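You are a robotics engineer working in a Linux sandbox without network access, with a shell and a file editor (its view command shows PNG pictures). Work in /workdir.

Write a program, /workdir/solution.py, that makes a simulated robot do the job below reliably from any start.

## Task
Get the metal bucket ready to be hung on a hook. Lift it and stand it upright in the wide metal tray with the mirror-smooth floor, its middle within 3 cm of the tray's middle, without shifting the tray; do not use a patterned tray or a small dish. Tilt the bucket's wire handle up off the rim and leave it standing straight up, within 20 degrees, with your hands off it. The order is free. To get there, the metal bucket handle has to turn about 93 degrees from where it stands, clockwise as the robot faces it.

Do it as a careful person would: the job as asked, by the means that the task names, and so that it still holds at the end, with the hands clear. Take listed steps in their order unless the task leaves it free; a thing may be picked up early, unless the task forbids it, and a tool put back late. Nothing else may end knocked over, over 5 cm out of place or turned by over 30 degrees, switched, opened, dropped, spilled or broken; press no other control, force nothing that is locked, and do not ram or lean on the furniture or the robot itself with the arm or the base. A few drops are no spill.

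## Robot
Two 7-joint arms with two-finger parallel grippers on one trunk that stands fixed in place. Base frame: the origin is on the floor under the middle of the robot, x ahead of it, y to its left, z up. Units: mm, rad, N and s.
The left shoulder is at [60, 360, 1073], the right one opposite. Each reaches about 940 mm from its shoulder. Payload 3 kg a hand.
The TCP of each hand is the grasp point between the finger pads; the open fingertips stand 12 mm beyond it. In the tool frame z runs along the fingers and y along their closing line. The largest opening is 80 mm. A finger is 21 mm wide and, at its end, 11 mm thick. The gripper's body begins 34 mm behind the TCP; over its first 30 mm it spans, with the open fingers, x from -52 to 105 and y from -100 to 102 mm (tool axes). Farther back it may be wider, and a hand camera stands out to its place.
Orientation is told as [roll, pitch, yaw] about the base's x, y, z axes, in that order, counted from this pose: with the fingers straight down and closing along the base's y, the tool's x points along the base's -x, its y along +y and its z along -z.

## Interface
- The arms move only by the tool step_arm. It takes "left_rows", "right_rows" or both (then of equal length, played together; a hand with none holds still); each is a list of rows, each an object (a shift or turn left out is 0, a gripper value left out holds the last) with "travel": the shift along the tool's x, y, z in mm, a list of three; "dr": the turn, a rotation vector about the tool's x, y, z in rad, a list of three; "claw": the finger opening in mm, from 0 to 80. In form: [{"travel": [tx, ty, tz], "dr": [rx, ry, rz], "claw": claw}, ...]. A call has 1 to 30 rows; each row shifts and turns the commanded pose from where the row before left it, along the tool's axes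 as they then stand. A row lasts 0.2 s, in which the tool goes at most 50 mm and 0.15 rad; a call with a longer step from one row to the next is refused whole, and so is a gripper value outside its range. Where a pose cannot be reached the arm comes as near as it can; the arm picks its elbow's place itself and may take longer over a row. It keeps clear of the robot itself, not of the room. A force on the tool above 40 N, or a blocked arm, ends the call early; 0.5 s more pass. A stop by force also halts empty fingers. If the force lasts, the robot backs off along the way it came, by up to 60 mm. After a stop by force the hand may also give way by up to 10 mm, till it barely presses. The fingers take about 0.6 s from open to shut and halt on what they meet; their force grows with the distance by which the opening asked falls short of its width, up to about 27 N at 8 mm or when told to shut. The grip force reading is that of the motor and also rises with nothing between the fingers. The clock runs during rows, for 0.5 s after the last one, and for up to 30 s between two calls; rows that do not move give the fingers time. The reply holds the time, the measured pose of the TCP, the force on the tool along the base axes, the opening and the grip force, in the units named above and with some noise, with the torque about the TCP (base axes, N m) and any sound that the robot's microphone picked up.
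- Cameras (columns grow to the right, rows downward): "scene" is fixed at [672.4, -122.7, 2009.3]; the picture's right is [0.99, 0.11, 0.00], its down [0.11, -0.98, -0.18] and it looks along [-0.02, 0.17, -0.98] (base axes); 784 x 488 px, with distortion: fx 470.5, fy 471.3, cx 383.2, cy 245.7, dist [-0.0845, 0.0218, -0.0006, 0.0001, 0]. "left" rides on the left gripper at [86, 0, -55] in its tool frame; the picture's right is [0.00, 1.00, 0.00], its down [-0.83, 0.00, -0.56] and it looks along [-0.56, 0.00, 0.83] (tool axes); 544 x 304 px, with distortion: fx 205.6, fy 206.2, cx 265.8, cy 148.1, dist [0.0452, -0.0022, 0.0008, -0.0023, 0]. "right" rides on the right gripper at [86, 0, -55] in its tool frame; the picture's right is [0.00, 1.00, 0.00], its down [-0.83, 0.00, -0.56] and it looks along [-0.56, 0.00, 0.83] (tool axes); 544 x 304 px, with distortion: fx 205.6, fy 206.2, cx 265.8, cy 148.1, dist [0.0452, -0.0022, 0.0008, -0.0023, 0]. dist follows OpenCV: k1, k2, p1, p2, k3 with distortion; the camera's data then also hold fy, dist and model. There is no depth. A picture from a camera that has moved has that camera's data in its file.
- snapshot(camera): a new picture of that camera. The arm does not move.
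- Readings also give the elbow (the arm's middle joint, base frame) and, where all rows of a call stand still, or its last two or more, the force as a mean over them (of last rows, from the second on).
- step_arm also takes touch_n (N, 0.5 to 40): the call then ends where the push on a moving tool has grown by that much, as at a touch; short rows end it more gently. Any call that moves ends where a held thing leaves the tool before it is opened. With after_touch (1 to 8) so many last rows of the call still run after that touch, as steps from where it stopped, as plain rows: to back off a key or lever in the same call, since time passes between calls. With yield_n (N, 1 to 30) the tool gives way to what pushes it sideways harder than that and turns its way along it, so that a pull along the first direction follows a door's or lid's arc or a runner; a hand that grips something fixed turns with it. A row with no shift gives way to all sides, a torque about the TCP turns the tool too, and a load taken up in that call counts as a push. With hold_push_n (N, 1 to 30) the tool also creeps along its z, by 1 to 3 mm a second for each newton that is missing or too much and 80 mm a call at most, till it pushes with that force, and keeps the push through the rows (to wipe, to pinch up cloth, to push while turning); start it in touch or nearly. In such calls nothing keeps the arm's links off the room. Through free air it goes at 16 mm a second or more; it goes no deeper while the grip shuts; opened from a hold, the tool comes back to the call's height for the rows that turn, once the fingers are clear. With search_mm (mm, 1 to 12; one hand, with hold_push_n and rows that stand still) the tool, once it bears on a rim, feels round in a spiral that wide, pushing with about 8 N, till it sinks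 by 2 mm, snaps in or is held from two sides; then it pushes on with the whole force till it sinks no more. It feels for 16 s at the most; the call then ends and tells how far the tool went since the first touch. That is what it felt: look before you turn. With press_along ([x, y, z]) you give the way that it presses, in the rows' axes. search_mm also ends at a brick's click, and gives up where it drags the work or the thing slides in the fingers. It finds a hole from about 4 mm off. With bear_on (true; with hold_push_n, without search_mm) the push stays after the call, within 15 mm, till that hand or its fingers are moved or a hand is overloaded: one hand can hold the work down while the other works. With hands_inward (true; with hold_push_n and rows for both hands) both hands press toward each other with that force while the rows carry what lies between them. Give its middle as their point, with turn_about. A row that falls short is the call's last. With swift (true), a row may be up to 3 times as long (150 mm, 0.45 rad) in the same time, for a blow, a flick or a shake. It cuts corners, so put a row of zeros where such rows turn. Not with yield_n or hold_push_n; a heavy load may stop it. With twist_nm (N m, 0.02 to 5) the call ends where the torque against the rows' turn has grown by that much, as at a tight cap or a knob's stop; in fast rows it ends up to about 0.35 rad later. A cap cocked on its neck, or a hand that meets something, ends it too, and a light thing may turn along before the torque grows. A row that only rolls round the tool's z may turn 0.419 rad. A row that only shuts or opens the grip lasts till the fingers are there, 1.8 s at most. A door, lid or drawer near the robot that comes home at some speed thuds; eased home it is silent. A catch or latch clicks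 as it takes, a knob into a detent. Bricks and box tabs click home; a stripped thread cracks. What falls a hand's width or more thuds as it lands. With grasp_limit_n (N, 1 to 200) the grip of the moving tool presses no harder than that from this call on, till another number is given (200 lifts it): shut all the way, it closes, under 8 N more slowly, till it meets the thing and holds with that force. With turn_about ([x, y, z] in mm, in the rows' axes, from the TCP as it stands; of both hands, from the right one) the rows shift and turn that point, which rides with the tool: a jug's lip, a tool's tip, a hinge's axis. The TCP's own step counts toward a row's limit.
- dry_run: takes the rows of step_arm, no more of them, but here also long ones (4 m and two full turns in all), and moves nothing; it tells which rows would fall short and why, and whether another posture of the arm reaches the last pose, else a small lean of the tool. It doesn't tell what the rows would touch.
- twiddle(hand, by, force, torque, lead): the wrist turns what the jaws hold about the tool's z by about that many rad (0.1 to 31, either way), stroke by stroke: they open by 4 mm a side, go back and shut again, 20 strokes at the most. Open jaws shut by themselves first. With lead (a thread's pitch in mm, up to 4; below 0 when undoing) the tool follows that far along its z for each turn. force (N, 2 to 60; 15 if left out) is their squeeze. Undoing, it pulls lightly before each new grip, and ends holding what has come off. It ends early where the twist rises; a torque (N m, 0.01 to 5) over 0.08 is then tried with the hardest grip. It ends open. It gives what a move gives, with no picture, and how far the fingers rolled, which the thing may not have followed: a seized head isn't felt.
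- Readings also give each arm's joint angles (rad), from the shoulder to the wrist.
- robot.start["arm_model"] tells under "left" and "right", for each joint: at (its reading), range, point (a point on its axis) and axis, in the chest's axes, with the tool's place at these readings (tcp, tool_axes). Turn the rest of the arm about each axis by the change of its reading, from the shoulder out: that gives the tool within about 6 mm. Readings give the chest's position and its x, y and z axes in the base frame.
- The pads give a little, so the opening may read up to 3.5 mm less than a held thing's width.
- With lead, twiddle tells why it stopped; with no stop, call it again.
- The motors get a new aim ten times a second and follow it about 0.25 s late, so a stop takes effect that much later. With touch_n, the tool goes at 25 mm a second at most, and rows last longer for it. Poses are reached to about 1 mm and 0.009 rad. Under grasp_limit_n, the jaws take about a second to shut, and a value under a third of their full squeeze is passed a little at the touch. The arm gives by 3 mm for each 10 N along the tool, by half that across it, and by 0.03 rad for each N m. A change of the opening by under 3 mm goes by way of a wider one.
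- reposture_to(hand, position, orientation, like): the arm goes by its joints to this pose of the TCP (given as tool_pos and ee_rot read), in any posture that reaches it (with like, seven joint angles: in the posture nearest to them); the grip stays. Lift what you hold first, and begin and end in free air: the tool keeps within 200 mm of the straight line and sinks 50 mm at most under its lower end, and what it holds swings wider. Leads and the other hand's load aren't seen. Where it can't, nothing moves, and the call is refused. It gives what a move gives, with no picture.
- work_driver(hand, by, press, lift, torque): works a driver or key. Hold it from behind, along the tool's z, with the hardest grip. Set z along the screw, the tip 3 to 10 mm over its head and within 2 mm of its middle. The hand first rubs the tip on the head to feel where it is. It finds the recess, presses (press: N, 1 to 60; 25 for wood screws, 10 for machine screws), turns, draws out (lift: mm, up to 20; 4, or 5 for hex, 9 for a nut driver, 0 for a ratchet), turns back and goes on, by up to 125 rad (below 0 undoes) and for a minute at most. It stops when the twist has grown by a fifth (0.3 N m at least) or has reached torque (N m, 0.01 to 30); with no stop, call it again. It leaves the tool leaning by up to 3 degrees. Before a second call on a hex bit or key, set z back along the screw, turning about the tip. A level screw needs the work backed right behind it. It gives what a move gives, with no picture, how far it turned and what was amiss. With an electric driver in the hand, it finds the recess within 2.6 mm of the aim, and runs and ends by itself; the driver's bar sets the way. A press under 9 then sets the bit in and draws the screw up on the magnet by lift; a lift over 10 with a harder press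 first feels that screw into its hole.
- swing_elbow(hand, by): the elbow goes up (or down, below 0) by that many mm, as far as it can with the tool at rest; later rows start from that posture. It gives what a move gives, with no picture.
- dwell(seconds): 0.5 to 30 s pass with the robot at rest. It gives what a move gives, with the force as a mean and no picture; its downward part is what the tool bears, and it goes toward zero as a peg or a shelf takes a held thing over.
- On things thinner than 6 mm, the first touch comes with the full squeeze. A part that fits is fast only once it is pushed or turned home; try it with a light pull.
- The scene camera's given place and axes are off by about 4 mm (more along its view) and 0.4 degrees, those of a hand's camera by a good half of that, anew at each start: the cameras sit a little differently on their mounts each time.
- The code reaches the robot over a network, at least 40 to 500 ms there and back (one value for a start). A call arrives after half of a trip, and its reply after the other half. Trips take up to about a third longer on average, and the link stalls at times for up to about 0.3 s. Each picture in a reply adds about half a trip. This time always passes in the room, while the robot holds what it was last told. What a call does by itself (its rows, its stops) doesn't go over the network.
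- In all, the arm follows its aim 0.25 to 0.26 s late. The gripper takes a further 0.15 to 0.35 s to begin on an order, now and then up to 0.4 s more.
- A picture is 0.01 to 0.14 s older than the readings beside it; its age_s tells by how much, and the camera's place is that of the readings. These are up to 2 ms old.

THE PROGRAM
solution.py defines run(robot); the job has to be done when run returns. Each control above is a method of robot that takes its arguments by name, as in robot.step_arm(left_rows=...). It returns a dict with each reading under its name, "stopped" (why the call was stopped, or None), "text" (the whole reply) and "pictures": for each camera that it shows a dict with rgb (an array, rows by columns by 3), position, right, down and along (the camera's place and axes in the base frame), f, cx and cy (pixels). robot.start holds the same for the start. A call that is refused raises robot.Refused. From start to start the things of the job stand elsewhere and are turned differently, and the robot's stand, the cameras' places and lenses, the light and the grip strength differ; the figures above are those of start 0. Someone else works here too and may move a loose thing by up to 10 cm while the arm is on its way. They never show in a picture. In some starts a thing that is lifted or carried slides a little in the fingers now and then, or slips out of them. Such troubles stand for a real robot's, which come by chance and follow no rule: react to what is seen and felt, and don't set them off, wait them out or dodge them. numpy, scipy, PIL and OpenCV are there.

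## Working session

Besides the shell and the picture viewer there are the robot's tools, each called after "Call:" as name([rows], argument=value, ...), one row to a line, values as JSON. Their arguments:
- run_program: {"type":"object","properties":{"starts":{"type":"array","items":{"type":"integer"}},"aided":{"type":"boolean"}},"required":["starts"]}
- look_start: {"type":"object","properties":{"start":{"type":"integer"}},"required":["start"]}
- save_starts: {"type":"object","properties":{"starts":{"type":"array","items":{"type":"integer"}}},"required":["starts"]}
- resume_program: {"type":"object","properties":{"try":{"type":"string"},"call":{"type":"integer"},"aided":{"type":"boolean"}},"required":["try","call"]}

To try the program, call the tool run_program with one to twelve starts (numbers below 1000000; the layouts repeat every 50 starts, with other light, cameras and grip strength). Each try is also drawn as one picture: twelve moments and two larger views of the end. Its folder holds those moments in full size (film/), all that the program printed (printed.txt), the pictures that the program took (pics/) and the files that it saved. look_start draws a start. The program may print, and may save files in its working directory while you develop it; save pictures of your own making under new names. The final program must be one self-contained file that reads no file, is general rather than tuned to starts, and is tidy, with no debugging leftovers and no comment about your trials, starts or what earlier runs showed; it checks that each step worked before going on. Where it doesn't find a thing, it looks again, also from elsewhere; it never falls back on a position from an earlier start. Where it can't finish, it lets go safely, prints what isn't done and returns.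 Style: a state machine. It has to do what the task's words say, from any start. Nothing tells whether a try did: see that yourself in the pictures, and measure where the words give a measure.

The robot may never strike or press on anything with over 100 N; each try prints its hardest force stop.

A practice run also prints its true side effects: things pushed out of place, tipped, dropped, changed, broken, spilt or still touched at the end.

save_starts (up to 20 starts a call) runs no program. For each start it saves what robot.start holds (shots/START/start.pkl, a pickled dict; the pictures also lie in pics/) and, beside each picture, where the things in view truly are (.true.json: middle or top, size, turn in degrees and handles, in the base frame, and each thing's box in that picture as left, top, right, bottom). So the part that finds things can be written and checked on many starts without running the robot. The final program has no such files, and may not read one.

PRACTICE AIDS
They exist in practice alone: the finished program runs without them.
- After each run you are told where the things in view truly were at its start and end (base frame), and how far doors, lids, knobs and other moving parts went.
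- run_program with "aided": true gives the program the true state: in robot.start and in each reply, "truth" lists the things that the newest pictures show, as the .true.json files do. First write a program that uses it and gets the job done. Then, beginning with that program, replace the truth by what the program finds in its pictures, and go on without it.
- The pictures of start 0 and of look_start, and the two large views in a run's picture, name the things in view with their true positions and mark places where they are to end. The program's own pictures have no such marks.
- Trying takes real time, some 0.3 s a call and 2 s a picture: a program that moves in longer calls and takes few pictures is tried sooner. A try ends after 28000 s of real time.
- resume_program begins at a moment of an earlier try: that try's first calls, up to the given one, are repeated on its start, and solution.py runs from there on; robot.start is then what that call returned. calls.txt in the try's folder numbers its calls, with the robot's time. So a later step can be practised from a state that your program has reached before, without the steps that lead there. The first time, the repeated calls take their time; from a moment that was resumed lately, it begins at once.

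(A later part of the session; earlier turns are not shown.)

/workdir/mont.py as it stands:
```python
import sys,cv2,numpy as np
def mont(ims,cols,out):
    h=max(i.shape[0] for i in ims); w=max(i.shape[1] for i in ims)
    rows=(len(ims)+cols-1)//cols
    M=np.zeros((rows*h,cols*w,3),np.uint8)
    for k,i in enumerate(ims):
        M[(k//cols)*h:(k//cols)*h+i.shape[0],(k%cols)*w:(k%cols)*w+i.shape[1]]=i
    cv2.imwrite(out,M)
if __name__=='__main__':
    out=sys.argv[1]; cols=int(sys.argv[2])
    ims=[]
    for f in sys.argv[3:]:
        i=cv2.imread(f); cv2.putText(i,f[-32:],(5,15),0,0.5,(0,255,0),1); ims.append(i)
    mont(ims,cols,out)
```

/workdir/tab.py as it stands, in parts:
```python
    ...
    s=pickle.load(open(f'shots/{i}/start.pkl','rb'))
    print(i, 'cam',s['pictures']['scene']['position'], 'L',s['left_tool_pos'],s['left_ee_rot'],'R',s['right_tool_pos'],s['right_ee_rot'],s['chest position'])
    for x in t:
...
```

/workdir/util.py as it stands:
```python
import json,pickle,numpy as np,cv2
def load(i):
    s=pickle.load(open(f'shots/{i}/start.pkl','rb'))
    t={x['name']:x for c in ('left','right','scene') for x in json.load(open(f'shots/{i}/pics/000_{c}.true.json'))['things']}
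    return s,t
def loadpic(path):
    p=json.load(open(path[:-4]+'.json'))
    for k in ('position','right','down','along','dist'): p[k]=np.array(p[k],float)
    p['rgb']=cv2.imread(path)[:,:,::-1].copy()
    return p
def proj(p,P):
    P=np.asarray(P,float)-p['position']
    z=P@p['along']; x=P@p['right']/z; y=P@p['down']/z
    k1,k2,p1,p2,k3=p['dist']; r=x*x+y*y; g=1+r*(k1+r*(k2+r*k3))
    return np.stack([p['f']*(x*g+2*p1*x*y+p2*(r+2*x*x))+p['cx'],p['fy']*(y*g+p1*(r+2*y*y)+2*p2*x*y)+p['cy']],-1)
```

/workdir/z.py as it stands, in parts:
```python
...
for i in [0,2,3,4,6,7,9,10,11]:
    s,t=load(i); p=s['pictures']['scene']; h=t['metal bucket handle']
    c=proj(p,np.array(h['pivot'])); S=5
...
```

View /workdir/v/a.png

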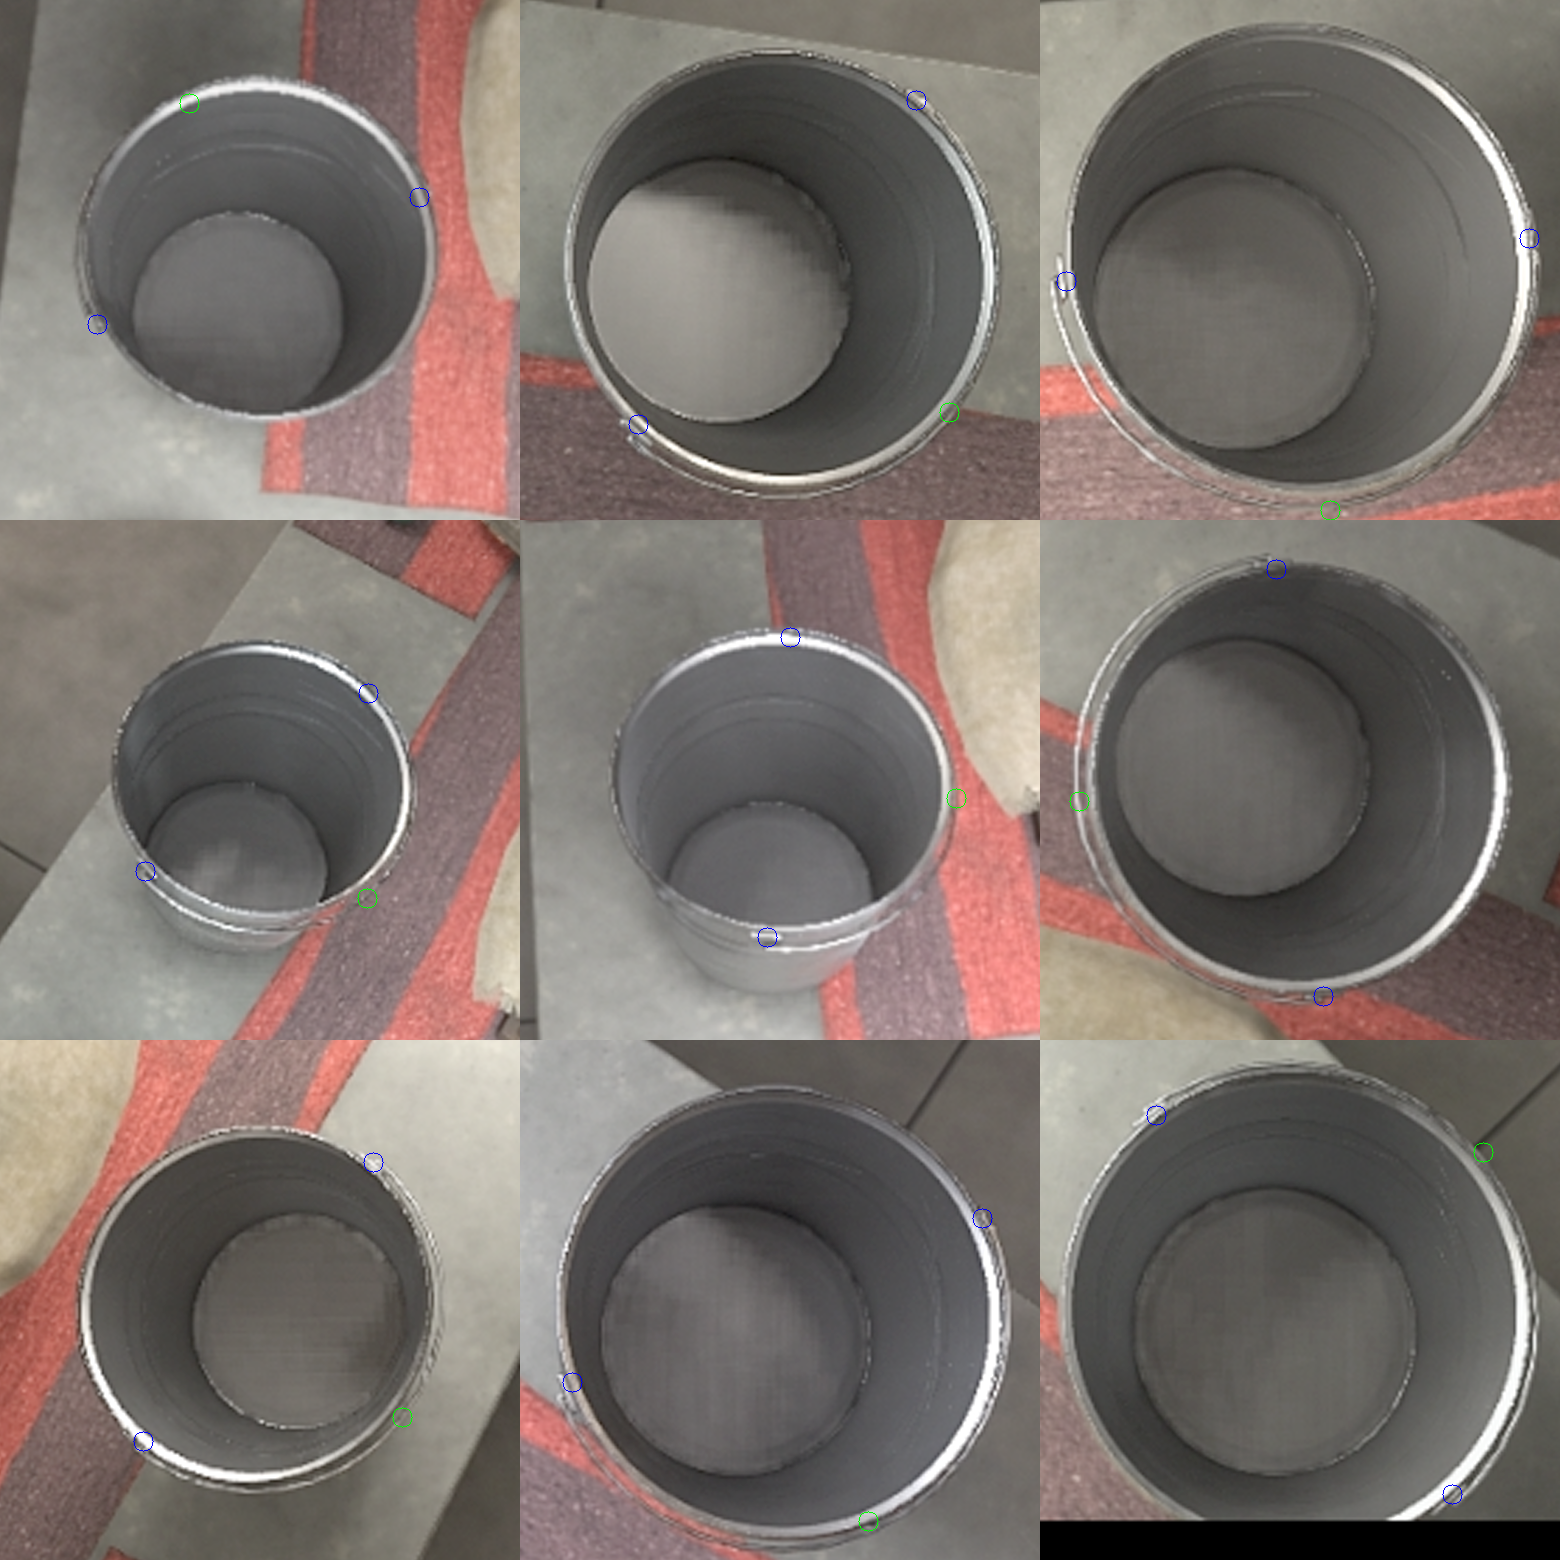

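```bash
cd /workdir; cat > xlib.py <<'E'
import numpy as np, cv2, pickle
from scipy.spatial.transform import Rotation as Rot
np.set_printoptions(precision=2,suppress=True,linewidth=200)
R0=np.diag([-1.,1.,-1.])
def unit(v):
    v=np.asarray(v,float); return v/np.linalg.norm(v)
def frame(z,x=None,y=None):
    z=unit(z)
    if x is not None:
        x=np.asarray(x,float); x=unit(x-z*(x@z)); y=np.cross(z,x)
    else:
        y=np.asarray(y,float); y=unit(y-z*(y@z)); x=np.cross(y,z)
    return np.stack([x,y,z],1)
def rpy(R): return Rot.from_matrix(R@R0.T).as_euler('xyz')
def pol(a): return np.array([np.cos(a),np.sin(a),0.])
Z=np.array([0,0,1.])
class X:
    def __init__(s,robot):
        s.r=robot; s.last=robot.start; s.truth={}; s.upd(robot.start)
    def upd(s,o):
        for k,v in o.items():
            if k!='pictures': s.last[k]=v
        for t in o.get('truth',[]) or []: s.truth[t['name']]=t
        return o
    def pose(s,h):
        return np.array(s.last[h+'_tool_pos'],float),Rot.from_euler('xyz',s.last[h+'_ee_rot']).as_matrix()@R0
    def rows(s,h,way,step=30,turn=0.12,claw=None):
        p,R=s.pose(h); rows=[]
        for q,Q in way:
            q=np.asarray(q,float); Q=R if Q is None else Q
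            w=Rot.from_matrix(R.T@Q).as_rotvec()
            n=int(max(1,np.ceil(np.linalg.norm(q-p)/step),np.ceil(np.linalg.norm(w)/turn)))
            d=(q-p)/n
            for i in range(n):
                rows.append({'travel':(R.T@d).tolist(),'dr':(w/n).tolist()}); R=R@Rot.from_rotvec(w/n).as_matrix()
            p=q
        if claw is not None: rows[0]['claw']=claw
        return rows
    def go(s,h,way,step=30,turn=0.12,claw=None,tag='',**kw):
        rows=s.rows(h,way,step,turn,claw)
        for i in range(0,len(rows),30):
            o=s.upd(s.r.step_arm(**{h+'_rows':rows[i:i+30]},**kw))
            if o['stopped']: break
        s.show(h,tag,o,way[-1][0]); return o
    def show(s,h,tag,o,aim=None):
        l=s.last
        print(f"{l['clock']:.1f} {tag} {h} p={l[h+'_tool_pos']} rot={l[h+'_ee_rot']} F={l[h+'_force']} T={l[h+'_torque']} w={l[h+'_grip_width']} g={l[h+'_gripper_force']} stop={o['stopped']}", '' if aim is None else f"err={np.array(l[h+'_tool_pos'])-aim}", 'pics',list(o.get('pictures',{})))
        extra=[x for x in o['text'].split('\n') if not x.startswith(('left_','right_','chest','clock'))]
        if extra: print('     ',extra)
    def grip(s,h,w,n=5,**kw):
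        o=s.upd(s.r.step_arm(**{h+'_rows':[{'claw':w}]+[{}]*n},**kw)); s.show(h,'grip',o); return o
    def snap(s,c):
        o=s.upd(s.r.snapshot(camera=c)); return o['pictures'][c]
    def tr(s):
        s.snap('scene')
        for t in s.truth.values(): print('   TRUE',{k:v for k,v in t.items() if k not in('box','moves','size','shut_open')})
    def rep(s,h,p,R,like=None):
        kw={} if like is None else {'like':list(map(float,like))}
        try:
            o=s.upd(s.r.reposture_to(hand=h,position=[float(v) for v in p],orientation=rpy(R).tolist(),**kw)); s.show(h,'rep',o,np.asarray(p)); print('    q',s.last[h+'_joint angles']); return True
        except s.r.Refused as e:
            print('refused',e); return False
E
cat > e1.py <<'E'
def run(robot):
    x=X(robot); h='left'
    H=x.truth['metal bucket handle']; c=np.array(H['pivot']); a=unit((np.array(H['handles'][0])-c)*[1,1,0]); t=np.cross(Z,a)
    def look(pos,at,xdir):
        al=unit(np.array(at)-pos)
        F=frame(al,x=xdir)
        ang=np.arctan2(0.5624,0.8269)
        R=F@Rot.from_rotvec([0,ang,0]).as_matrix()
        p=pos-R@np.array([86,0,-55.])
        x.go(h,[(p,R)],tag='look'); x.snap(h)
    look(c+Z*260+a*30,c,a)
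    look(c+Z*180+a*146,c+a*146,a)
    look(c+Z*130+a*260,c+a*146,a)
    look(c+Z*160+a*200+t*100,c+t*140,a)
    look(c+Z*130+t*140+a*30,c+t*140,a)
    # rim grasp opposite side of nothing
    g=c-t*133*0+a*0
    d=unit(-a*0.5+t*1.0)
    d=unit(-a*0.4-t)
    R=frame(-Z,y=-d if (-d)[1]>0 else d)
    p=c+d*133; p[2]=1010-18
    x.go(h,[(x.pose(h)[0]*[1,1,0]+Z*1120,None),(p+Z*100,R)],tag='above')
    x.go(h,[(p,R)],step=10,tag='down',touch_n=8); x.snap(h)
    x.grip(h,0); x.tr()
    for k in range(6):
        x.go(h,[(p+Z*12*(k+1),R)],step=5,tag='up'); x.grip(h,0,3); x.tr()
    x.snap('right')
    x.go(h,[(p+Z*2,R)],step=5,tag='down'); x.tr()
    x.grip(h,60); x.go(h,[(p+Z*100,R)]); x.tr()
E
cat xlib.py e1.py > solution.py
```

```text
(no output)
```

Call:
run_program(starts=[1], aided=true)

```text
start 1: the program ran to its end; ended at 65 s after 39 calls; force stops 0; side effects: none; picture: runs/003_start1/film.png
truly, at the start (base frame, mm): metal bucket middle [655.0, 258.0, 880.0], turned -77.0 degrees; plain metal tray middle [670.0, -200.0, 765.0], turned -90.0 degrees; metal bucket handle middle [565.0, 237.0, 985.0], turned to 93.0 degrees (shut 93.0, open -93.0)
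truly, at the end (base frame, mm): metal bucket middle [673.0, 299.0, 882.0], turned -68.0 degrees; plain metal tray middle [670.0, -200.0, 765.0], turned -90.0 degrees; metal bucket handle middle [585.0, 266.0, 986.0], turned to 93.0 degrees (shut 93.0, open -93.0); crescent punch middle [1081.0, 297.0, 967.0], turned 104.0 degrees
truly, parts that move: metal bucket handle turns from 93 (shut) to -93 (open) degrees: 93 at the start, 93 to 93 on the way, 93 at the end; green case lid turns from 0 (shut) to 115 (open) degrees: -0 at the start, -0 to -0 on the way, -0 at the end
   TRUE {'name': 'crescent punch', 'centre': [1081.0, 297.0, 967.0], 'yaw': 104.0, 'tilt': 81, 'foot_top_z': [960.0, 973.0]}
   TRUE {'name': 'sackcloth cover', 'centre': [1142.0, 337.0, 991.0], 'corners': [[1376.0, 452.0, 1139.0], [932.0, 548.0, 890.0], [946.0, 186.0, 846.0], [1376.0, 181.0, 1101.0]], 'top_z': 1139.0}
   TRUE {'name': 'rug offcut', 'centre': [623.0, 737.0, 752.0], 'corners': [[749.0, 645.0, 752.0], [751.0, 835.0, 752.0], [495.0, 823.0, 752.0], [493.0, 645.0, 752.0]], 'top_z': 752.0}
   TRUE {'name': 'green case lid', 'centre': [595.0, 752.0, 779.0], 'handles': [[568.0, 750.0, 777.0]], 'axis': [-0.05, 1.0, 0.0], 'pivot': [620.0, 753.0, 775.0], 'now': -0.0}
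   TRUE {'name': 'small green case', 'centre': [595.0, 752.0, 764.0], 'yaw': -87.0, 'tilt': 0, 'foot_top_z': [754.0, 774.0]}
63.3 grip left p=[676.2, 391.3, 1010.9] rot=[0.017, -0.018, -0.152] F=[-0.9, -1.3, 0.5] T=[0.01, -0.03, 0.0] w=60.3 g=0.1 stop=None  pics []
      ["left joints allow a turn about the tool's z of: [3.491, -2.269]"]
64.8  left p=[674.1, 389.0, 1075.1] rot=[-0.013, 0.019, -0.159] F=[-0.6, -0.1, -0.2] T=[-0.02, 0.01, -0.01] w=60.5 g=0.1 stop=None err=[ -1.06  -0.46 -16.9 ] pics []
      ["left joints allow a turn about the tool's z of: [3.491, -2.269]"]
   TRUE {'name': 'metal bucket', 'centre': [673.0, 299.0, 882.0], 'yaw': -68.0, 'tilt': 1, 'foot_top_z': [748.0, 1016.0]}
   TRUE {'name': 'plain metal tray', 'centre': [670.0, -200.0, 765.0], 'yaw': -90.0, 'tilt': 0, 'foot_top_z': [750.0, 780.0]}
   TRUE {'name': 'metal bucket handle', 'centre': [585.0, 266.0, 986.0], 'handles': [[535.0, 246.0, 982.0]], 'axis': [0.37, -0.93, 0.02], 'pivot': [671.0, 300.0, 992.0], 'now': 93.0}
   TRUE {'name': 'crescent punch', 'centre': [1081.0, 297.0, 967.0], 'yaw': 104.0, 'tilt': 81, 'foot_top_z': [960.0, 973.0]}
   TRUE {'name': 'sackcloth cover', 'centre': [1142.0, 337.0, 991.0], 'corners': [[1376.0, 452.0, 1139.0], [932.0, 548.0, 890.0], [946.0, 186.0, 846.0], [1376.0, 181.0, 1101.0]], 'top_z': 1139.0}
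   TRUE {'name': 'rug offcut', 'centre': [623.0, 737.0, 752.0], 'corners': [[749.0, 645.0, 752.0], [751.0, 835.0, 752.0], [495.0, 823.0, 752.0], [493.0, 645.0, 752.0]], 'top_z': 752.0}
   TRUE {'name': 'green case lid', 'centre': [595.0, 752.0, 779.0], 'handles': [[568.0, 750.0, 777.0]], 'axis': [-0.05, 1.0, 0.0], 'pivot': [620.0, 753.0, 775.0], 'now': -0.0}
   TRUE {'name': 'small green case', 'centre': [595.0, 752.0, 764.0], 'yaw': -87.0, 'tilt': 0, 'foot_top_z': [754.0, 774.0]}
```

```bash
cd /workdir; ls runs/003_start1 runs/003_start1/pics; grep -v -e "sackcloth" -e "offcut" -e green -e crescent -e "plain metal" -e "joints allow" runs/003_start1/printed.txt | cut -c1-220; cat runs/003_start1/calls.txt | head -20
```

```text
runs/003_start1:
calls.txt
film
film.png
pics
printed.txt
solution.py

runs/003_start1/pics:
000_left.json
000_left.png
000_right.json
000_right.png
000_scene.json
000_scene.png
002_left.json
002_left.png
005_left.json
005_left.png
007_left.json
007_left.png
010_left.json
010_left.png
012_left.json
012_left.png
016_left.json
016_left.png
018_scene.json
018_scene.png
021_scene.json
021_scene.png
024_scene.json
024_scene.png
027_scene.json
027_scene.png
030_scene.json
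030_scene.png
033_scene.json
033_scene.png
036_scene.json
036_scene.png
037_right.json
037_right.png
039_scene.json
039_scene.png
043_scene.json
043_scene.png
3.7 look left p=[673.0, 263.7, 1160.3] rot=[0.0, 0.483, 0.229] F=[0.8, 0.3, 0.4] T=[-0.01, 0.02, 0.0] w=79.8 g=0.0 stop=None err=[-2.14  1.02 -1.08] pics []
6.9 look left p=[554.9, 232.6, 1077.1] rot=[0.0, 0.599, 0.229] F=[-0.5, -0.3, 0.4] T=[0.02, -0.04, 0.02] w=79.8 g=0.1 stop=None err=[ 2.97 -1.45  0.94] pics []
9.9 look left p=[490.9, 220.3, 1076.6] rot=[0.002, -0.126, 0.227] F=[0.1, 0.6, -0.2] T=[0.01, -0.02, 0.01] w=79.8 g=0.1 stop=None err=[-0.54  0.31  0.67] pics []
12.9 look left p=[578.2, 133.0, 1122.0] rot=[-0.258, -0.279, 0.299] F=[0.5, -0.3, 0.5] T=[0.0, 0.02, -0.01] w=79.8 g=0.0 stop=None err=[-1.63  2.28 -0.15] pics []
15.7 look left p=[716.5, 128.7, 1039.9] rot=[0.0, 0.376, 0.229] F=[0.3, -0.4, 1.8] T=[0.0, -0.07, -0.01] w=79.8 g=0.1 stop=None err=[0.34 0.22 2.31] pics []
17.6 above left p=[716.6, 127.4, 1094.4] rot=[-0.002, 0.374, 0.229] F=[-0.4, -0.2, -1.3] T=[-0.02, -0.01, -0.01] w=79.8 g=0.1 stop=None err=[  41.44 -262.06    2.4 ] pics []
28.9 down left p=[679.7, 360.9, 1007.1] rot=[0.006, 0.026, -0.117] F=[-1.3, -2.7, 1.6] T=[0.04, -0.02, -0.01] w=79.4 g=0.0 stop=stopped in row 27 (left hand): the force on the tool changed by as much as was asked; the co
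32.0 grip left p=[681.3, 364.6, 1012.3] rot=[0.01, 0.023, -0.112] F=[-0.9, 4.0, 8.9] T=[0.09, -0.08, 0.05] w=0.0 g=19.0 stop=None  pics []
   TRUE {'name': 'metal bucket', 'centre': [664.0, 245.0, 882.0], 'yaw': -72.0, 'tilt': 1, 'foot_top_z': [749.0, 1015.0]}
   TRUE {'name': 'metal bucket handle', 'centre': [574.0, 217.0, 985.0], 'handles': [[524.0, 201.0, 982.0]], 'axis': [0.31, -0.95, 0.01], 'pivot': [663.0, 245.0, 992.0], 'now': 93.0}
34.5 up left p=[677.0, 386.9, 1008.0] rot=[0.002, -0.012, -0.152] F=[3.1, -1.4, 13.9] T=[0.08, -0.22, 0.1] w=0.0 g=18.9 stop=None err=[ 1.84 -2.56  4.  ] pics []
36.2 grip left p=[676.9, 386.9, 1008.0] rot=[0.002, -0.012, -0.152] F=[3.0, -0.6, 15.9] T=[0.1, -0.2, 0.12] w=0.0 g=19.2 stop=None  pics []
   TRUE {'name': 'metal bucket', 'centre': [672.0, 257.0, 887.0], 'yaw': -67.0, 'tilt': 4, 'foot_top_z': [746.0, 1028.0]}
   TRUE {'name': 'metal bucket handle', 'centre': [584.0, 229.0, 993.0], 'handles': [[536.0, 208.0, 991.0]], 'axis': [0.38, -0.92, 0.07], 'pivot': [670.0, 265.0, 996.0], 'now': 93.0}
38.0 up left p=[673.3, 388.9, 1008.8] rot=[-0.012, 0.003, -0.152] F=[2.3, -2.2, 3.0] T=[-0.04, -0.27, 0.23] w=0.0 g=18.7 stop=None err=[-1.86 -0.56 -7.2 ] pics []
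39.6 grip left p=[673.3, 389.0, 1008.9] rot=[-0.012, 0.003, -0.152] F=[2.8, -2.1, 3.1] T=[-0.06, -0.23, 0.25] w=0.0 g=19.0 stop=None  pics []
   TRUE {'name': 'metal bucket', 'centre': [670.0, 258.0, 887.0], 'yaw': -67.0, 'tilt': 4, 'foot_top_z': [747.0, 1028.0]}
   TRUE {'name': 'metal bucket handle', 'centre': [582.0, 229.0, 993.0], 'handles': [[533.0, 208.0, 990.0]], 'axis': [0.39, -0.92, 0.08], 'pivot': [667.0, 266.0, 997.0], 'now': 93.0}
41.9 up left p=[674.5, 390.1, 1025.0] rot=[0.002, 0.019, -0.152] F=[1.0, -0.2, 0.5] T=[-0.04, 0.02, -0.03] w=0.0 g=18.8 stop=None err=[-0.66  0.64 -3.  ] pics []
43.6 grip left p=[674.6, 390.0, 1024.8] rot=[0.002, 0.019, -0.152] F=[0.7, 0.2, -0.3] T=[0.03, -0.01, 0.0] w=0.0 g=19.0 stop=None  pics []
   TRUE {'name': 'metal bucket', 'centre': [678.0, 267.0, 882.0], 'yaw': -63.0, 'tilt': 1, 'foot_top_z': [748.0, 1016.0]}
   TRUE {'name': 'metal bucket handle', 'centre': [593.0, 226.0, 985.0], 'handles': [[545.0, 202.0, 982.0]], 'axis': [0.45, -0.89, 0.01], 'pivot': [676.0, 267.0, 992.0], 'now': 93.0}
45.7 up left p=[674.8, 389.5, 1040.5] rot=[0.002, -0.003, -0.152] F=[0.3, -0.9, -0.5] T=[0.01, 0.02, 0.02] w=0.0 g=19.5 stop=None err=[-0.36  0.04  0.5 ] pics []
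47.4 grip left p=[674.7, 389.3, 1040.6] rot=[0.002, -0.002, -0.152] F=[0.5, 0.6, -1.0] T=[-0.01, 0.02, -0.01] w=0.0 g=19.0 stop=None  pics []
   TRUE {'name': 'metal bucket', 'centre': [678.0, 267.0, 882.0], 'yaw': -63.0, 'tilt': 1, 'foot_top_z': [748.0, 1016.0]}
   TRUE {'name': 'metal bucket handle', 'centre': [593.0, 226.0, 985.0], 'handles': [[545.0, 202.0, 982.0]], 'axis': [0.45, -0.89, 0.01], 'pivot': [676.0, 267.0, 992.0], 'now': 93.0}
49.5 up left p=[675.5, 390.4, 1052.4] rot=[0.002, -0.002, -0.152] F=[0.0, 0.4, 1.1] T=[0.0, -0.04, -0.01] w=0.0 g=19.1 stop=None err=[0.34 0.94 0.4 ] pics []
51.1 grip left p=[675.5, 390.3, 1052.3] rot=[0.002, -0.002, -0.152] F=[0.8, 0.7, 0.1] T=[0.03, 0.02, 0.0] w=0.0 g=19.4 stop=None  pics []
   TRUE {'name': 'metal bucket', 'centre': [678.0, 267.0, 882.0], 'yaw': -63.0, 'tilt': 1, 'foot_top_z': [748.0, 1016.0]}
   TRUE {'name': 'metal bucket handle', 'centre': [593.0, 226.0, 985.0], 'handles': [[545.0, 202.0, 982.0]], 'axis': [0.45, -0.89, 0.01], 'pivot': [676.0, 267.0, 992.0], 'now': 93.0}
53.0 up left p=[674.7, 389.2, 1063.2] rot=[-0.005, 0.0, -0.152] F=[0.4, -0.2, -0.1] T=[0.01, 0.02, 0.01] w=0.0 g=19.2 stop=None err=[-0.46 -0.26 -0.8 ] pics []
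54.7 grip left p=[674.8, 389.1, 1063.1] rot=[-0.005, 0.0, -0.152] F=[-0.1, -0.6, 0.1] T=[0.02, -0.02, 0.0] w=0.0 g=19.5 stop=None  pics []
   TRUE {'name': 'metal bucket', 'centre': [678.0, 267.0, 882.0], 'yaw': -63.0, 'tilt': 1, 'foot_top_z': [748.0, 1016.0]}
   TRUE {'name': 'metal bucket handle', 'centre': [593.0, 226.0, 985.0], 'handles': [[545.0, 202.0, 982.0]], 'axis': [0.45, -0.89, 0.01], 'pivot': [676.0, 267.0, 992.0], 'now': 93.0}
59.4 down left p=[675.7, 391.4, 1010.6] rot=[0.012, -0.019, -0.152] F=[-4.6, 4.9, 25.1] T=[0.27, -0.2, 0.11] w=0.0 g=18.5 stop=None err=[ 0.54  1.94 16.6 ] pics []
   TRUE {'name': 'metal bucket', 'centre': [679.0, 269.0, 882.0], 'yaw': -64.0, 'tilt': 1, 'foot_top_z': [748.0, 1017.0]}
   TRUE {'name': 'metal bucket handle', 'centre': [594.0, 229.0, 986.0], 'handles': [[546.0, 205.0, 983.0]], 'axis': [0.44, -0.9, 0.02], 'pivot': [677.0, 270.0, 992.0], 'now': 93.0}
63.3 grip left p=[676.2, 391.3, 1010.9] rot=[0.017, -0.018, -0.152] F=[-0.9, -1.3, 0.5] T=[0.01, -0.03, 0.0] w=60.3 g=0.1 stop=None  pics []
64.8  left p=[674.1, 389.0, 1075.1] rot=[-0.013, 0.019, -0.159] F=[-0.6, -0.1, -0.2] T=[-0.02, 0.01, -0.01] w=60.5 g=0.1 stop=None err=[ -1.06  -0.46 -16.9 ] pics []
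   TRUE {'name': 'metal bucket', 'centre': [673.0, 299.0, 882.0], 'yaw': -68.0, 'tilt': 1, 'foot_top_z': [748.0, 1016.0]}
   TRUE {'name': 'metal bucket handle', 'centre': [585.0, 266.0, 986.0], 'handles': [[535.0, 246.0, 982.0]], 'axis': [0.37, -0.93, 0.02], 'pivot': [671.0, 300.0, 992.0], 'now': 93.0}
1 3.7 s step_arm
2 4.0 s snapshot
3 6.9 s step_arm
4 7.3 s snapshot
5 9.9 s step_arm
6 10.2 s snapshot
7 12.9 s step_arm
8 13.4 s snapshot
9 15.7 s step_arm
10 16.0 s snapshot
11 17.6 s step_arm
12 28.9 s step_arm
13 29.2 s snapshot
14 32.0 s step_arm
15 32.4 s snapshot
16 34.5 s step_arm
17 36.2 s step_arm
18 36.6 s snapshot
19 38.0 s step_arm
20 39.6 s step_arm
```

View /workdir/runs/003_start1/film.png

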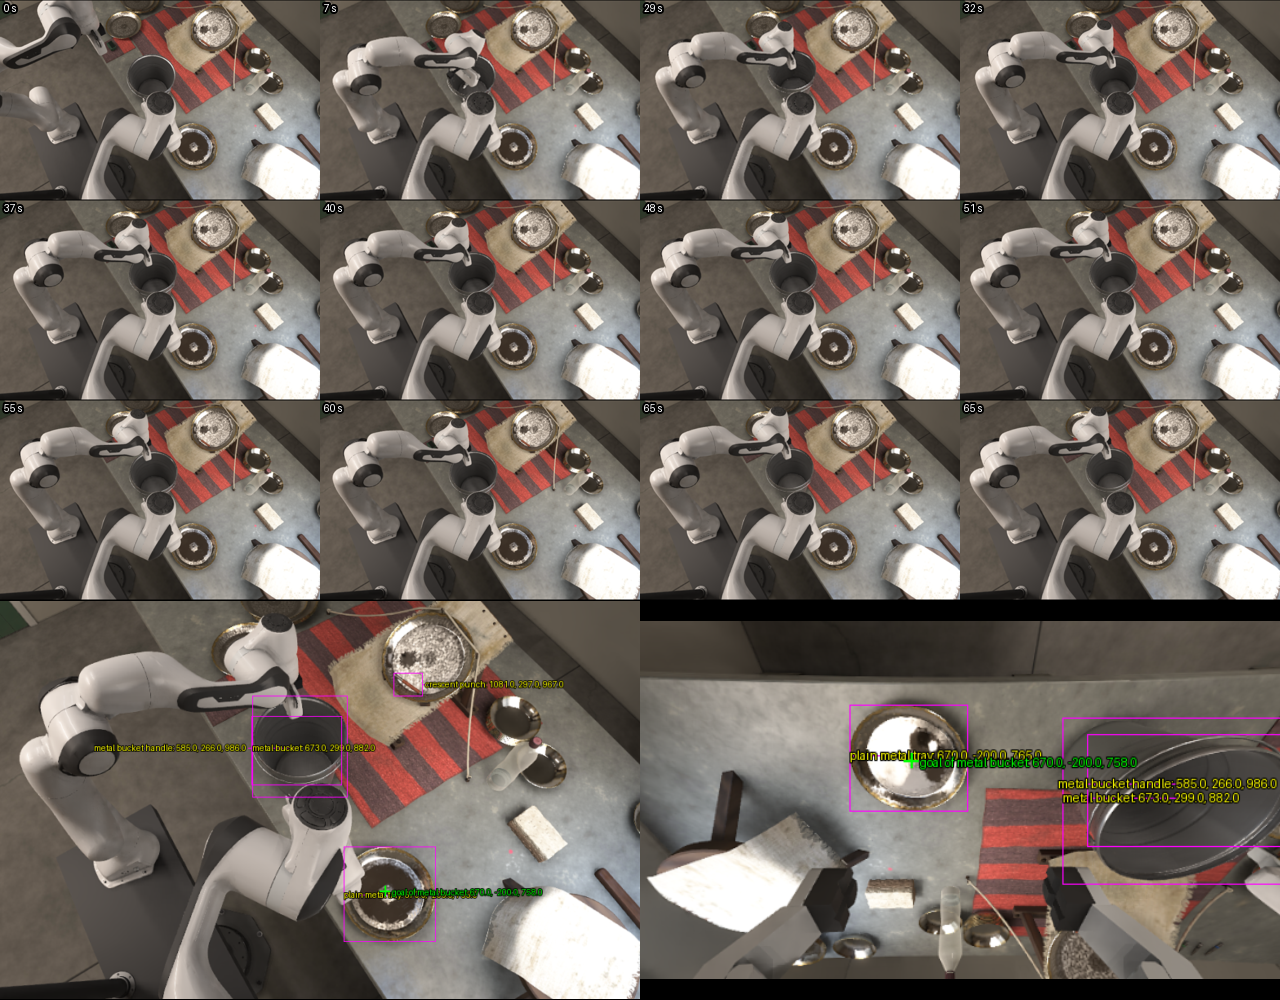

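```bash
cd /workdir; sed -n 1,18p runs/003_start1/printed.txt | cut -c1-700; cat runs/003_start1/calls.txt | tail -22; cat > up.py <<'E'
import sys,cv2,numpy as np
from mont import mont
out=sys.argv[1]; cols=int(sys.argv[2]); S=float(sys.argv[3]); ims=[]
for f in sys.argv[4:]:
    i=cv2.resize(cv2.imread(f),None,fx=S,fy=S,interpolation=cv2.INTER_CUBIC); i=(255*(i/255.)**0.75).astype(np.uint8); cv2.putText(i,f[-30:],(5,15),0,0.5,(0,255,0),1); ims.append(i)
mont(ims,cols,out)
E
python3 up.py v/a.png 2 1.5 runs/003_start1/pics/{002,005,007,010,012,016}_left.png
```

```text
3.7 look left p=[673.0, 263.7, 1160.3] rot=[0.0, 0.483, 0.229] F=[0.8, 0.3, 0.4] T=[-0.01, 0.02, 0.0] w=79.8 g=0.0 stop=None err=[-2.14  1.02 -1.08] pics []
      ["left joints allow a turn about the tool's z of: [4.189, -1.745]"]
6.9 look left p=[554.9, 232.6, 1077.1] rot=[0.0, 0.599, 0.229] F=[-0.5, -0.3, 0.4] T=[0.02, -0.04, 0.02] w=79.8 g=0.1 stop=None err=[ 2.97 -1.45  0.94] pics []
      ["left joints allow a turn about the tool's z of: [4.014, -1.745]"]
9.9 look left p=[490.9, 220.3, 1076.6] rot=[0.002, -0.126, 0.227] F=[0.1, 0.6, -0.2] T=[0.01, -0.02, 0.01] w=79.8 g=0.1 stop=None err=[-0.54  0.31  0.67] pics []
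      ["left joints allow a turn about the tool's z of: [4.887, -1.571]"]
12.9 look left p=[578.2, 133.0, 1122.0] rot=[-0.258, -0.279, 0.299] F=[0.5, -0.3, 0.5] T=[0.0, 0.02, -0.01] w=79.8 g=0.0 stop=None err=[-1.63  2.28 -0.15] pics []
      ["left joints allow a turn about the tool's z of: [4.363, -1.396]"]
15.7 look left p=[716.5, 128.7, 1039.9] rot=[0.0, 0.376, 0.229] F=[0.3, -0.4, 1.8] T=[0.0, -0.07, -0.01] w=79.8 g=0.1 stop=None err=[0.34 0.22 2.31] pics []
      ["left joints allow a turn about the tool's z of: [4.363, -1.571]"]
17.6 above left p=[716.6, 127.4, 1094.4] rot=[-0.002, 0.374, 0.229] F=[-0.4, -0.2, -1.3] T=[-0.02, -0.01, -0.01] w=79.8 g=0.1 stop=None err=[  41.44 -262.06    2.4 ] pics []
      ['left hand out of reach, approached as far as the arm can: row 3 (row 3: the arm is stretched; short by 23.0 mm and 0.0 rad)', "left joints allow a turn about the tool's z of: [4.363, -1.571]"]
28.9 down left p=[679.7, 360.9, 1007.1] rot=[0.006, 0.026, -0.117] F=[-1.3, -2.7, 1.6] T=[0.04, -0.02, -0.01] w=79.4 g=0.0 stop=stopped in row 27 (left hand): the force on the tool changed by as much as was asked; the commanded pose now lies on the row's line, as far along as the tool got err=[  4.54 -28.56  15.1 ] pics []
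      ["left joints allow a turn about the tool's z of: [3.665, -2.269]", "stopped in row 27 (left hand): the force on the tool changed by as much as was asked; the commanded pose now lies on the row's line, as far along as the tool got"]
32.0 grip left p=[681.3, 364.6, 1012.3] rot=[0.01, 0.023, -0.112] F=[-0.9, 4.0, 8.9] T=[0.09, -0.08, 0.05] w=0.0 g=19.0 stop=None  pics []
      ["left joints allow a turn about the tool's z of: [3.665, -2.269]"]
   TRUE {'name': 'metal bucket', 'centre': [664.0, 245.0, 882.0], 'yaw': -72.0, 'tilt': 1, 'foot_top_z': [749.0, 1015.0]}
   TRUE {'name': 'plain metal tray', 'centre': [670.0, -200.0, 765.0], 'yaw': -90.0, 'tilt': 0, 'foot_top_z': [750.0, 780.0]}
18 36.6 s snapshot
19 38.0 s step_arm
20 39.6 s step_arm
21 40.0 s snapshot
22 41.9 s step_arm
23 43.6 s step_arm
24 43.9 s snapshot
25 45.7 s step_arm
26 47.4 s step_arm
27 47.8 s snapshot
28 49.5 s step_arm
29 51.1 s step_arm
30 51.5 s snapshot
31 53.0 s step_arm
32 54.7 s step_arm
33 55.0 s snapshot
34 55.5 s snapshot
35 59.4 s step_arm
36 59.7 s snapshot
37 63.3 s step_arm
38 64.8 s step_arm
39 65.1 s snapshot
```

View /workdir/v/a.png

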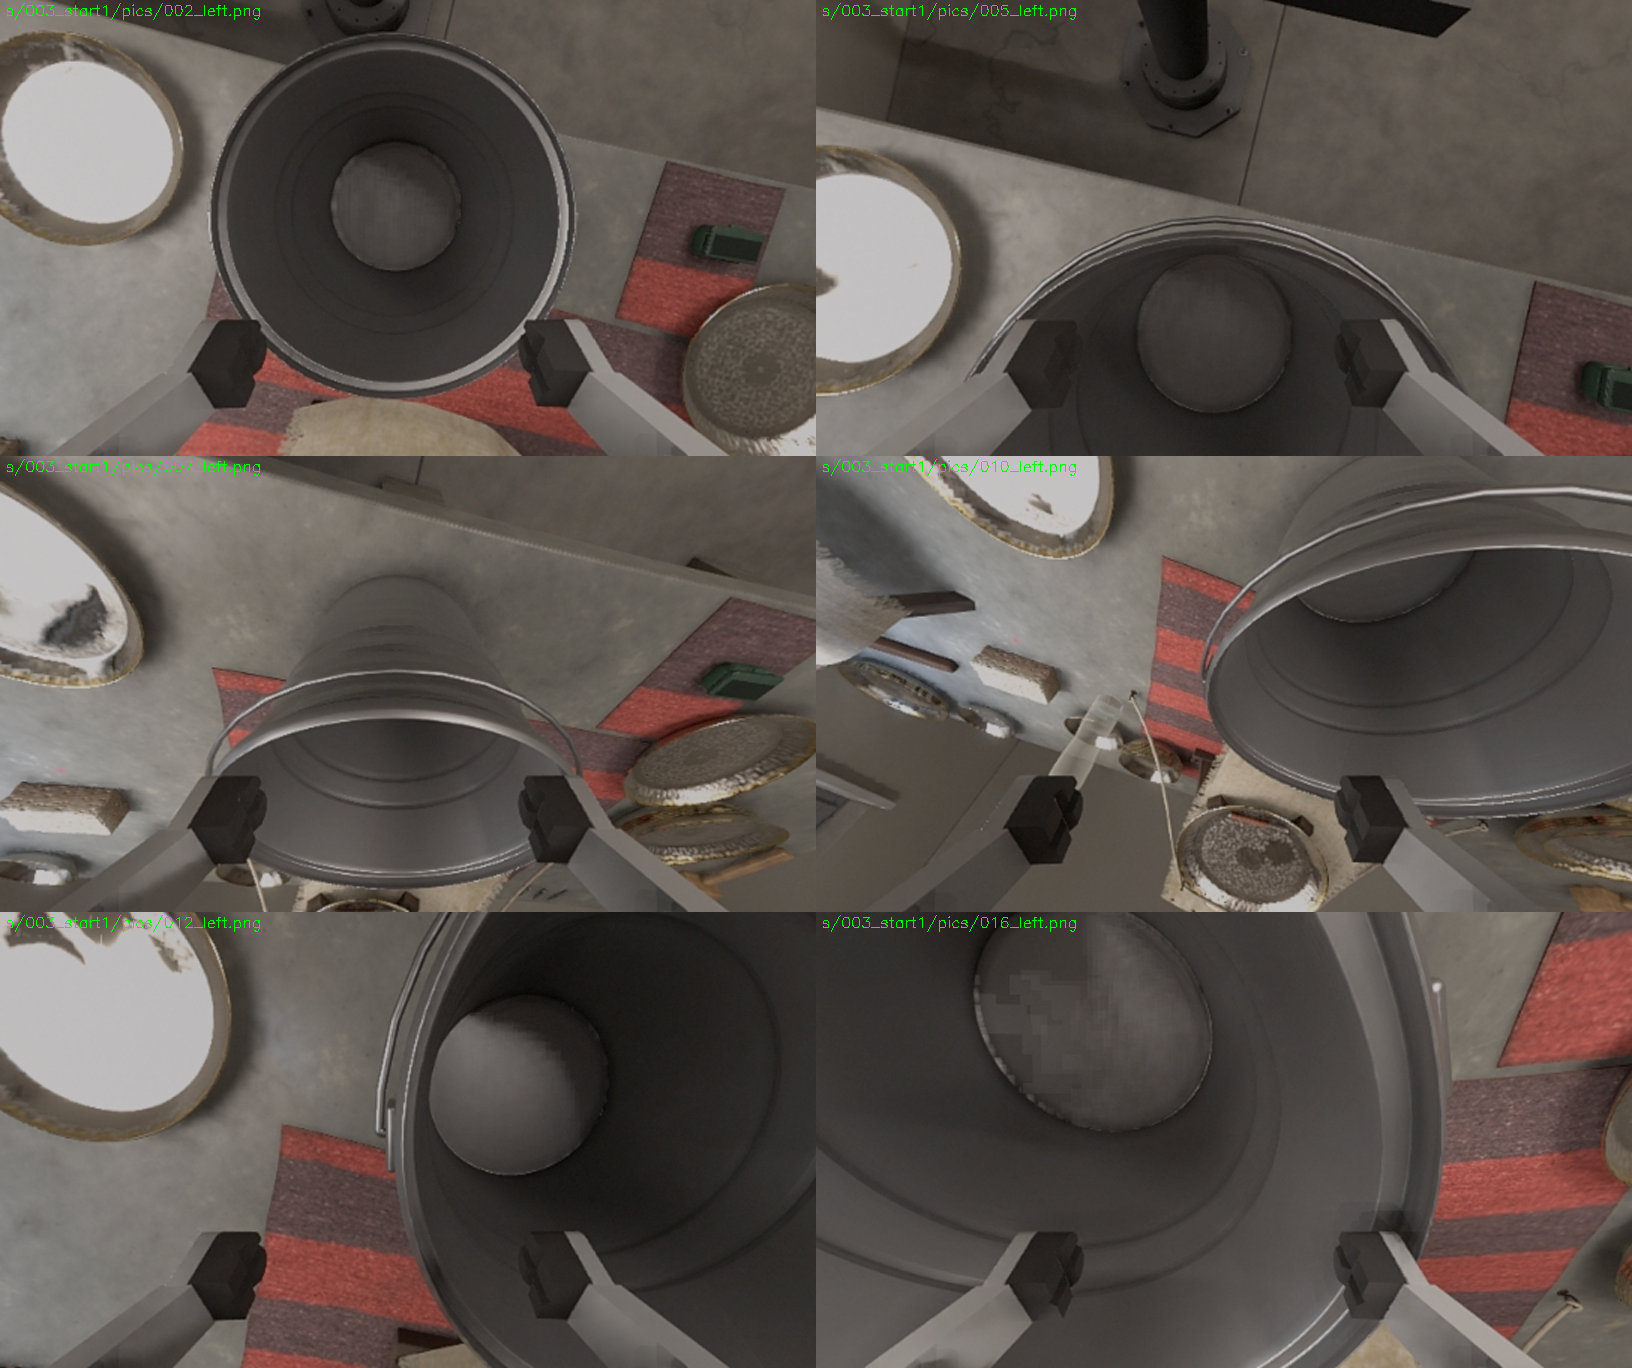

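```bash
cd /workdir; cat > g1.py <<'E'
from util import *
from mont import mont
c=np.array([655,258,990.]); a=np.array([513-655,225-258,0.]); a/=np.linalg.norm(a); Z=np.array([0,0,1.]); t=np.cross(Z,a)
ims=[]
for n in ['002','005','007','010','012']:
    p=loadpic(f'runs/003_start1/pics/{n}_left.png'); S=2.9
    im=cv2.resize(p['rgb'][:,:,::-1],None,fx=S,fy=S,interpolation=cv2.INTER_CUBIC); im=(255*(im/255.)**0.7).astype(np.uint8)
    def dots(P,col):
        for q in (proj(p,P)+.5)*S-.5:
            if abs(q).max()<5000: cv2.circle(im,(int(q[0]),int(q[1])),1,col,-1)
    th=np.radians(np.arange(0,360,5))[:,None]
    dots(c+Z*17+136*(a*np.cos(th)+t*np.sin(th)),(0,0,255))
    dots(c-Z*238+97*(a*np.cos(th)+t*np.sin(th)),(255,0,255))
    th=np.radians(np.arange(-90,91,5))[:,None]
    e=a*np.sin(np.radians(93))+Z*np.cos(np.radians(93))
    dots(c+146*e*np.cos(th)+139*t*np.sin(th),(0,255,0))
    ims.append(im)
mont(ims[1:3],1,'v/a.png');mont([ims[0],ims[3]],1,'v/b.png')
E
python3 g1.py
```

```text
(no output)
```

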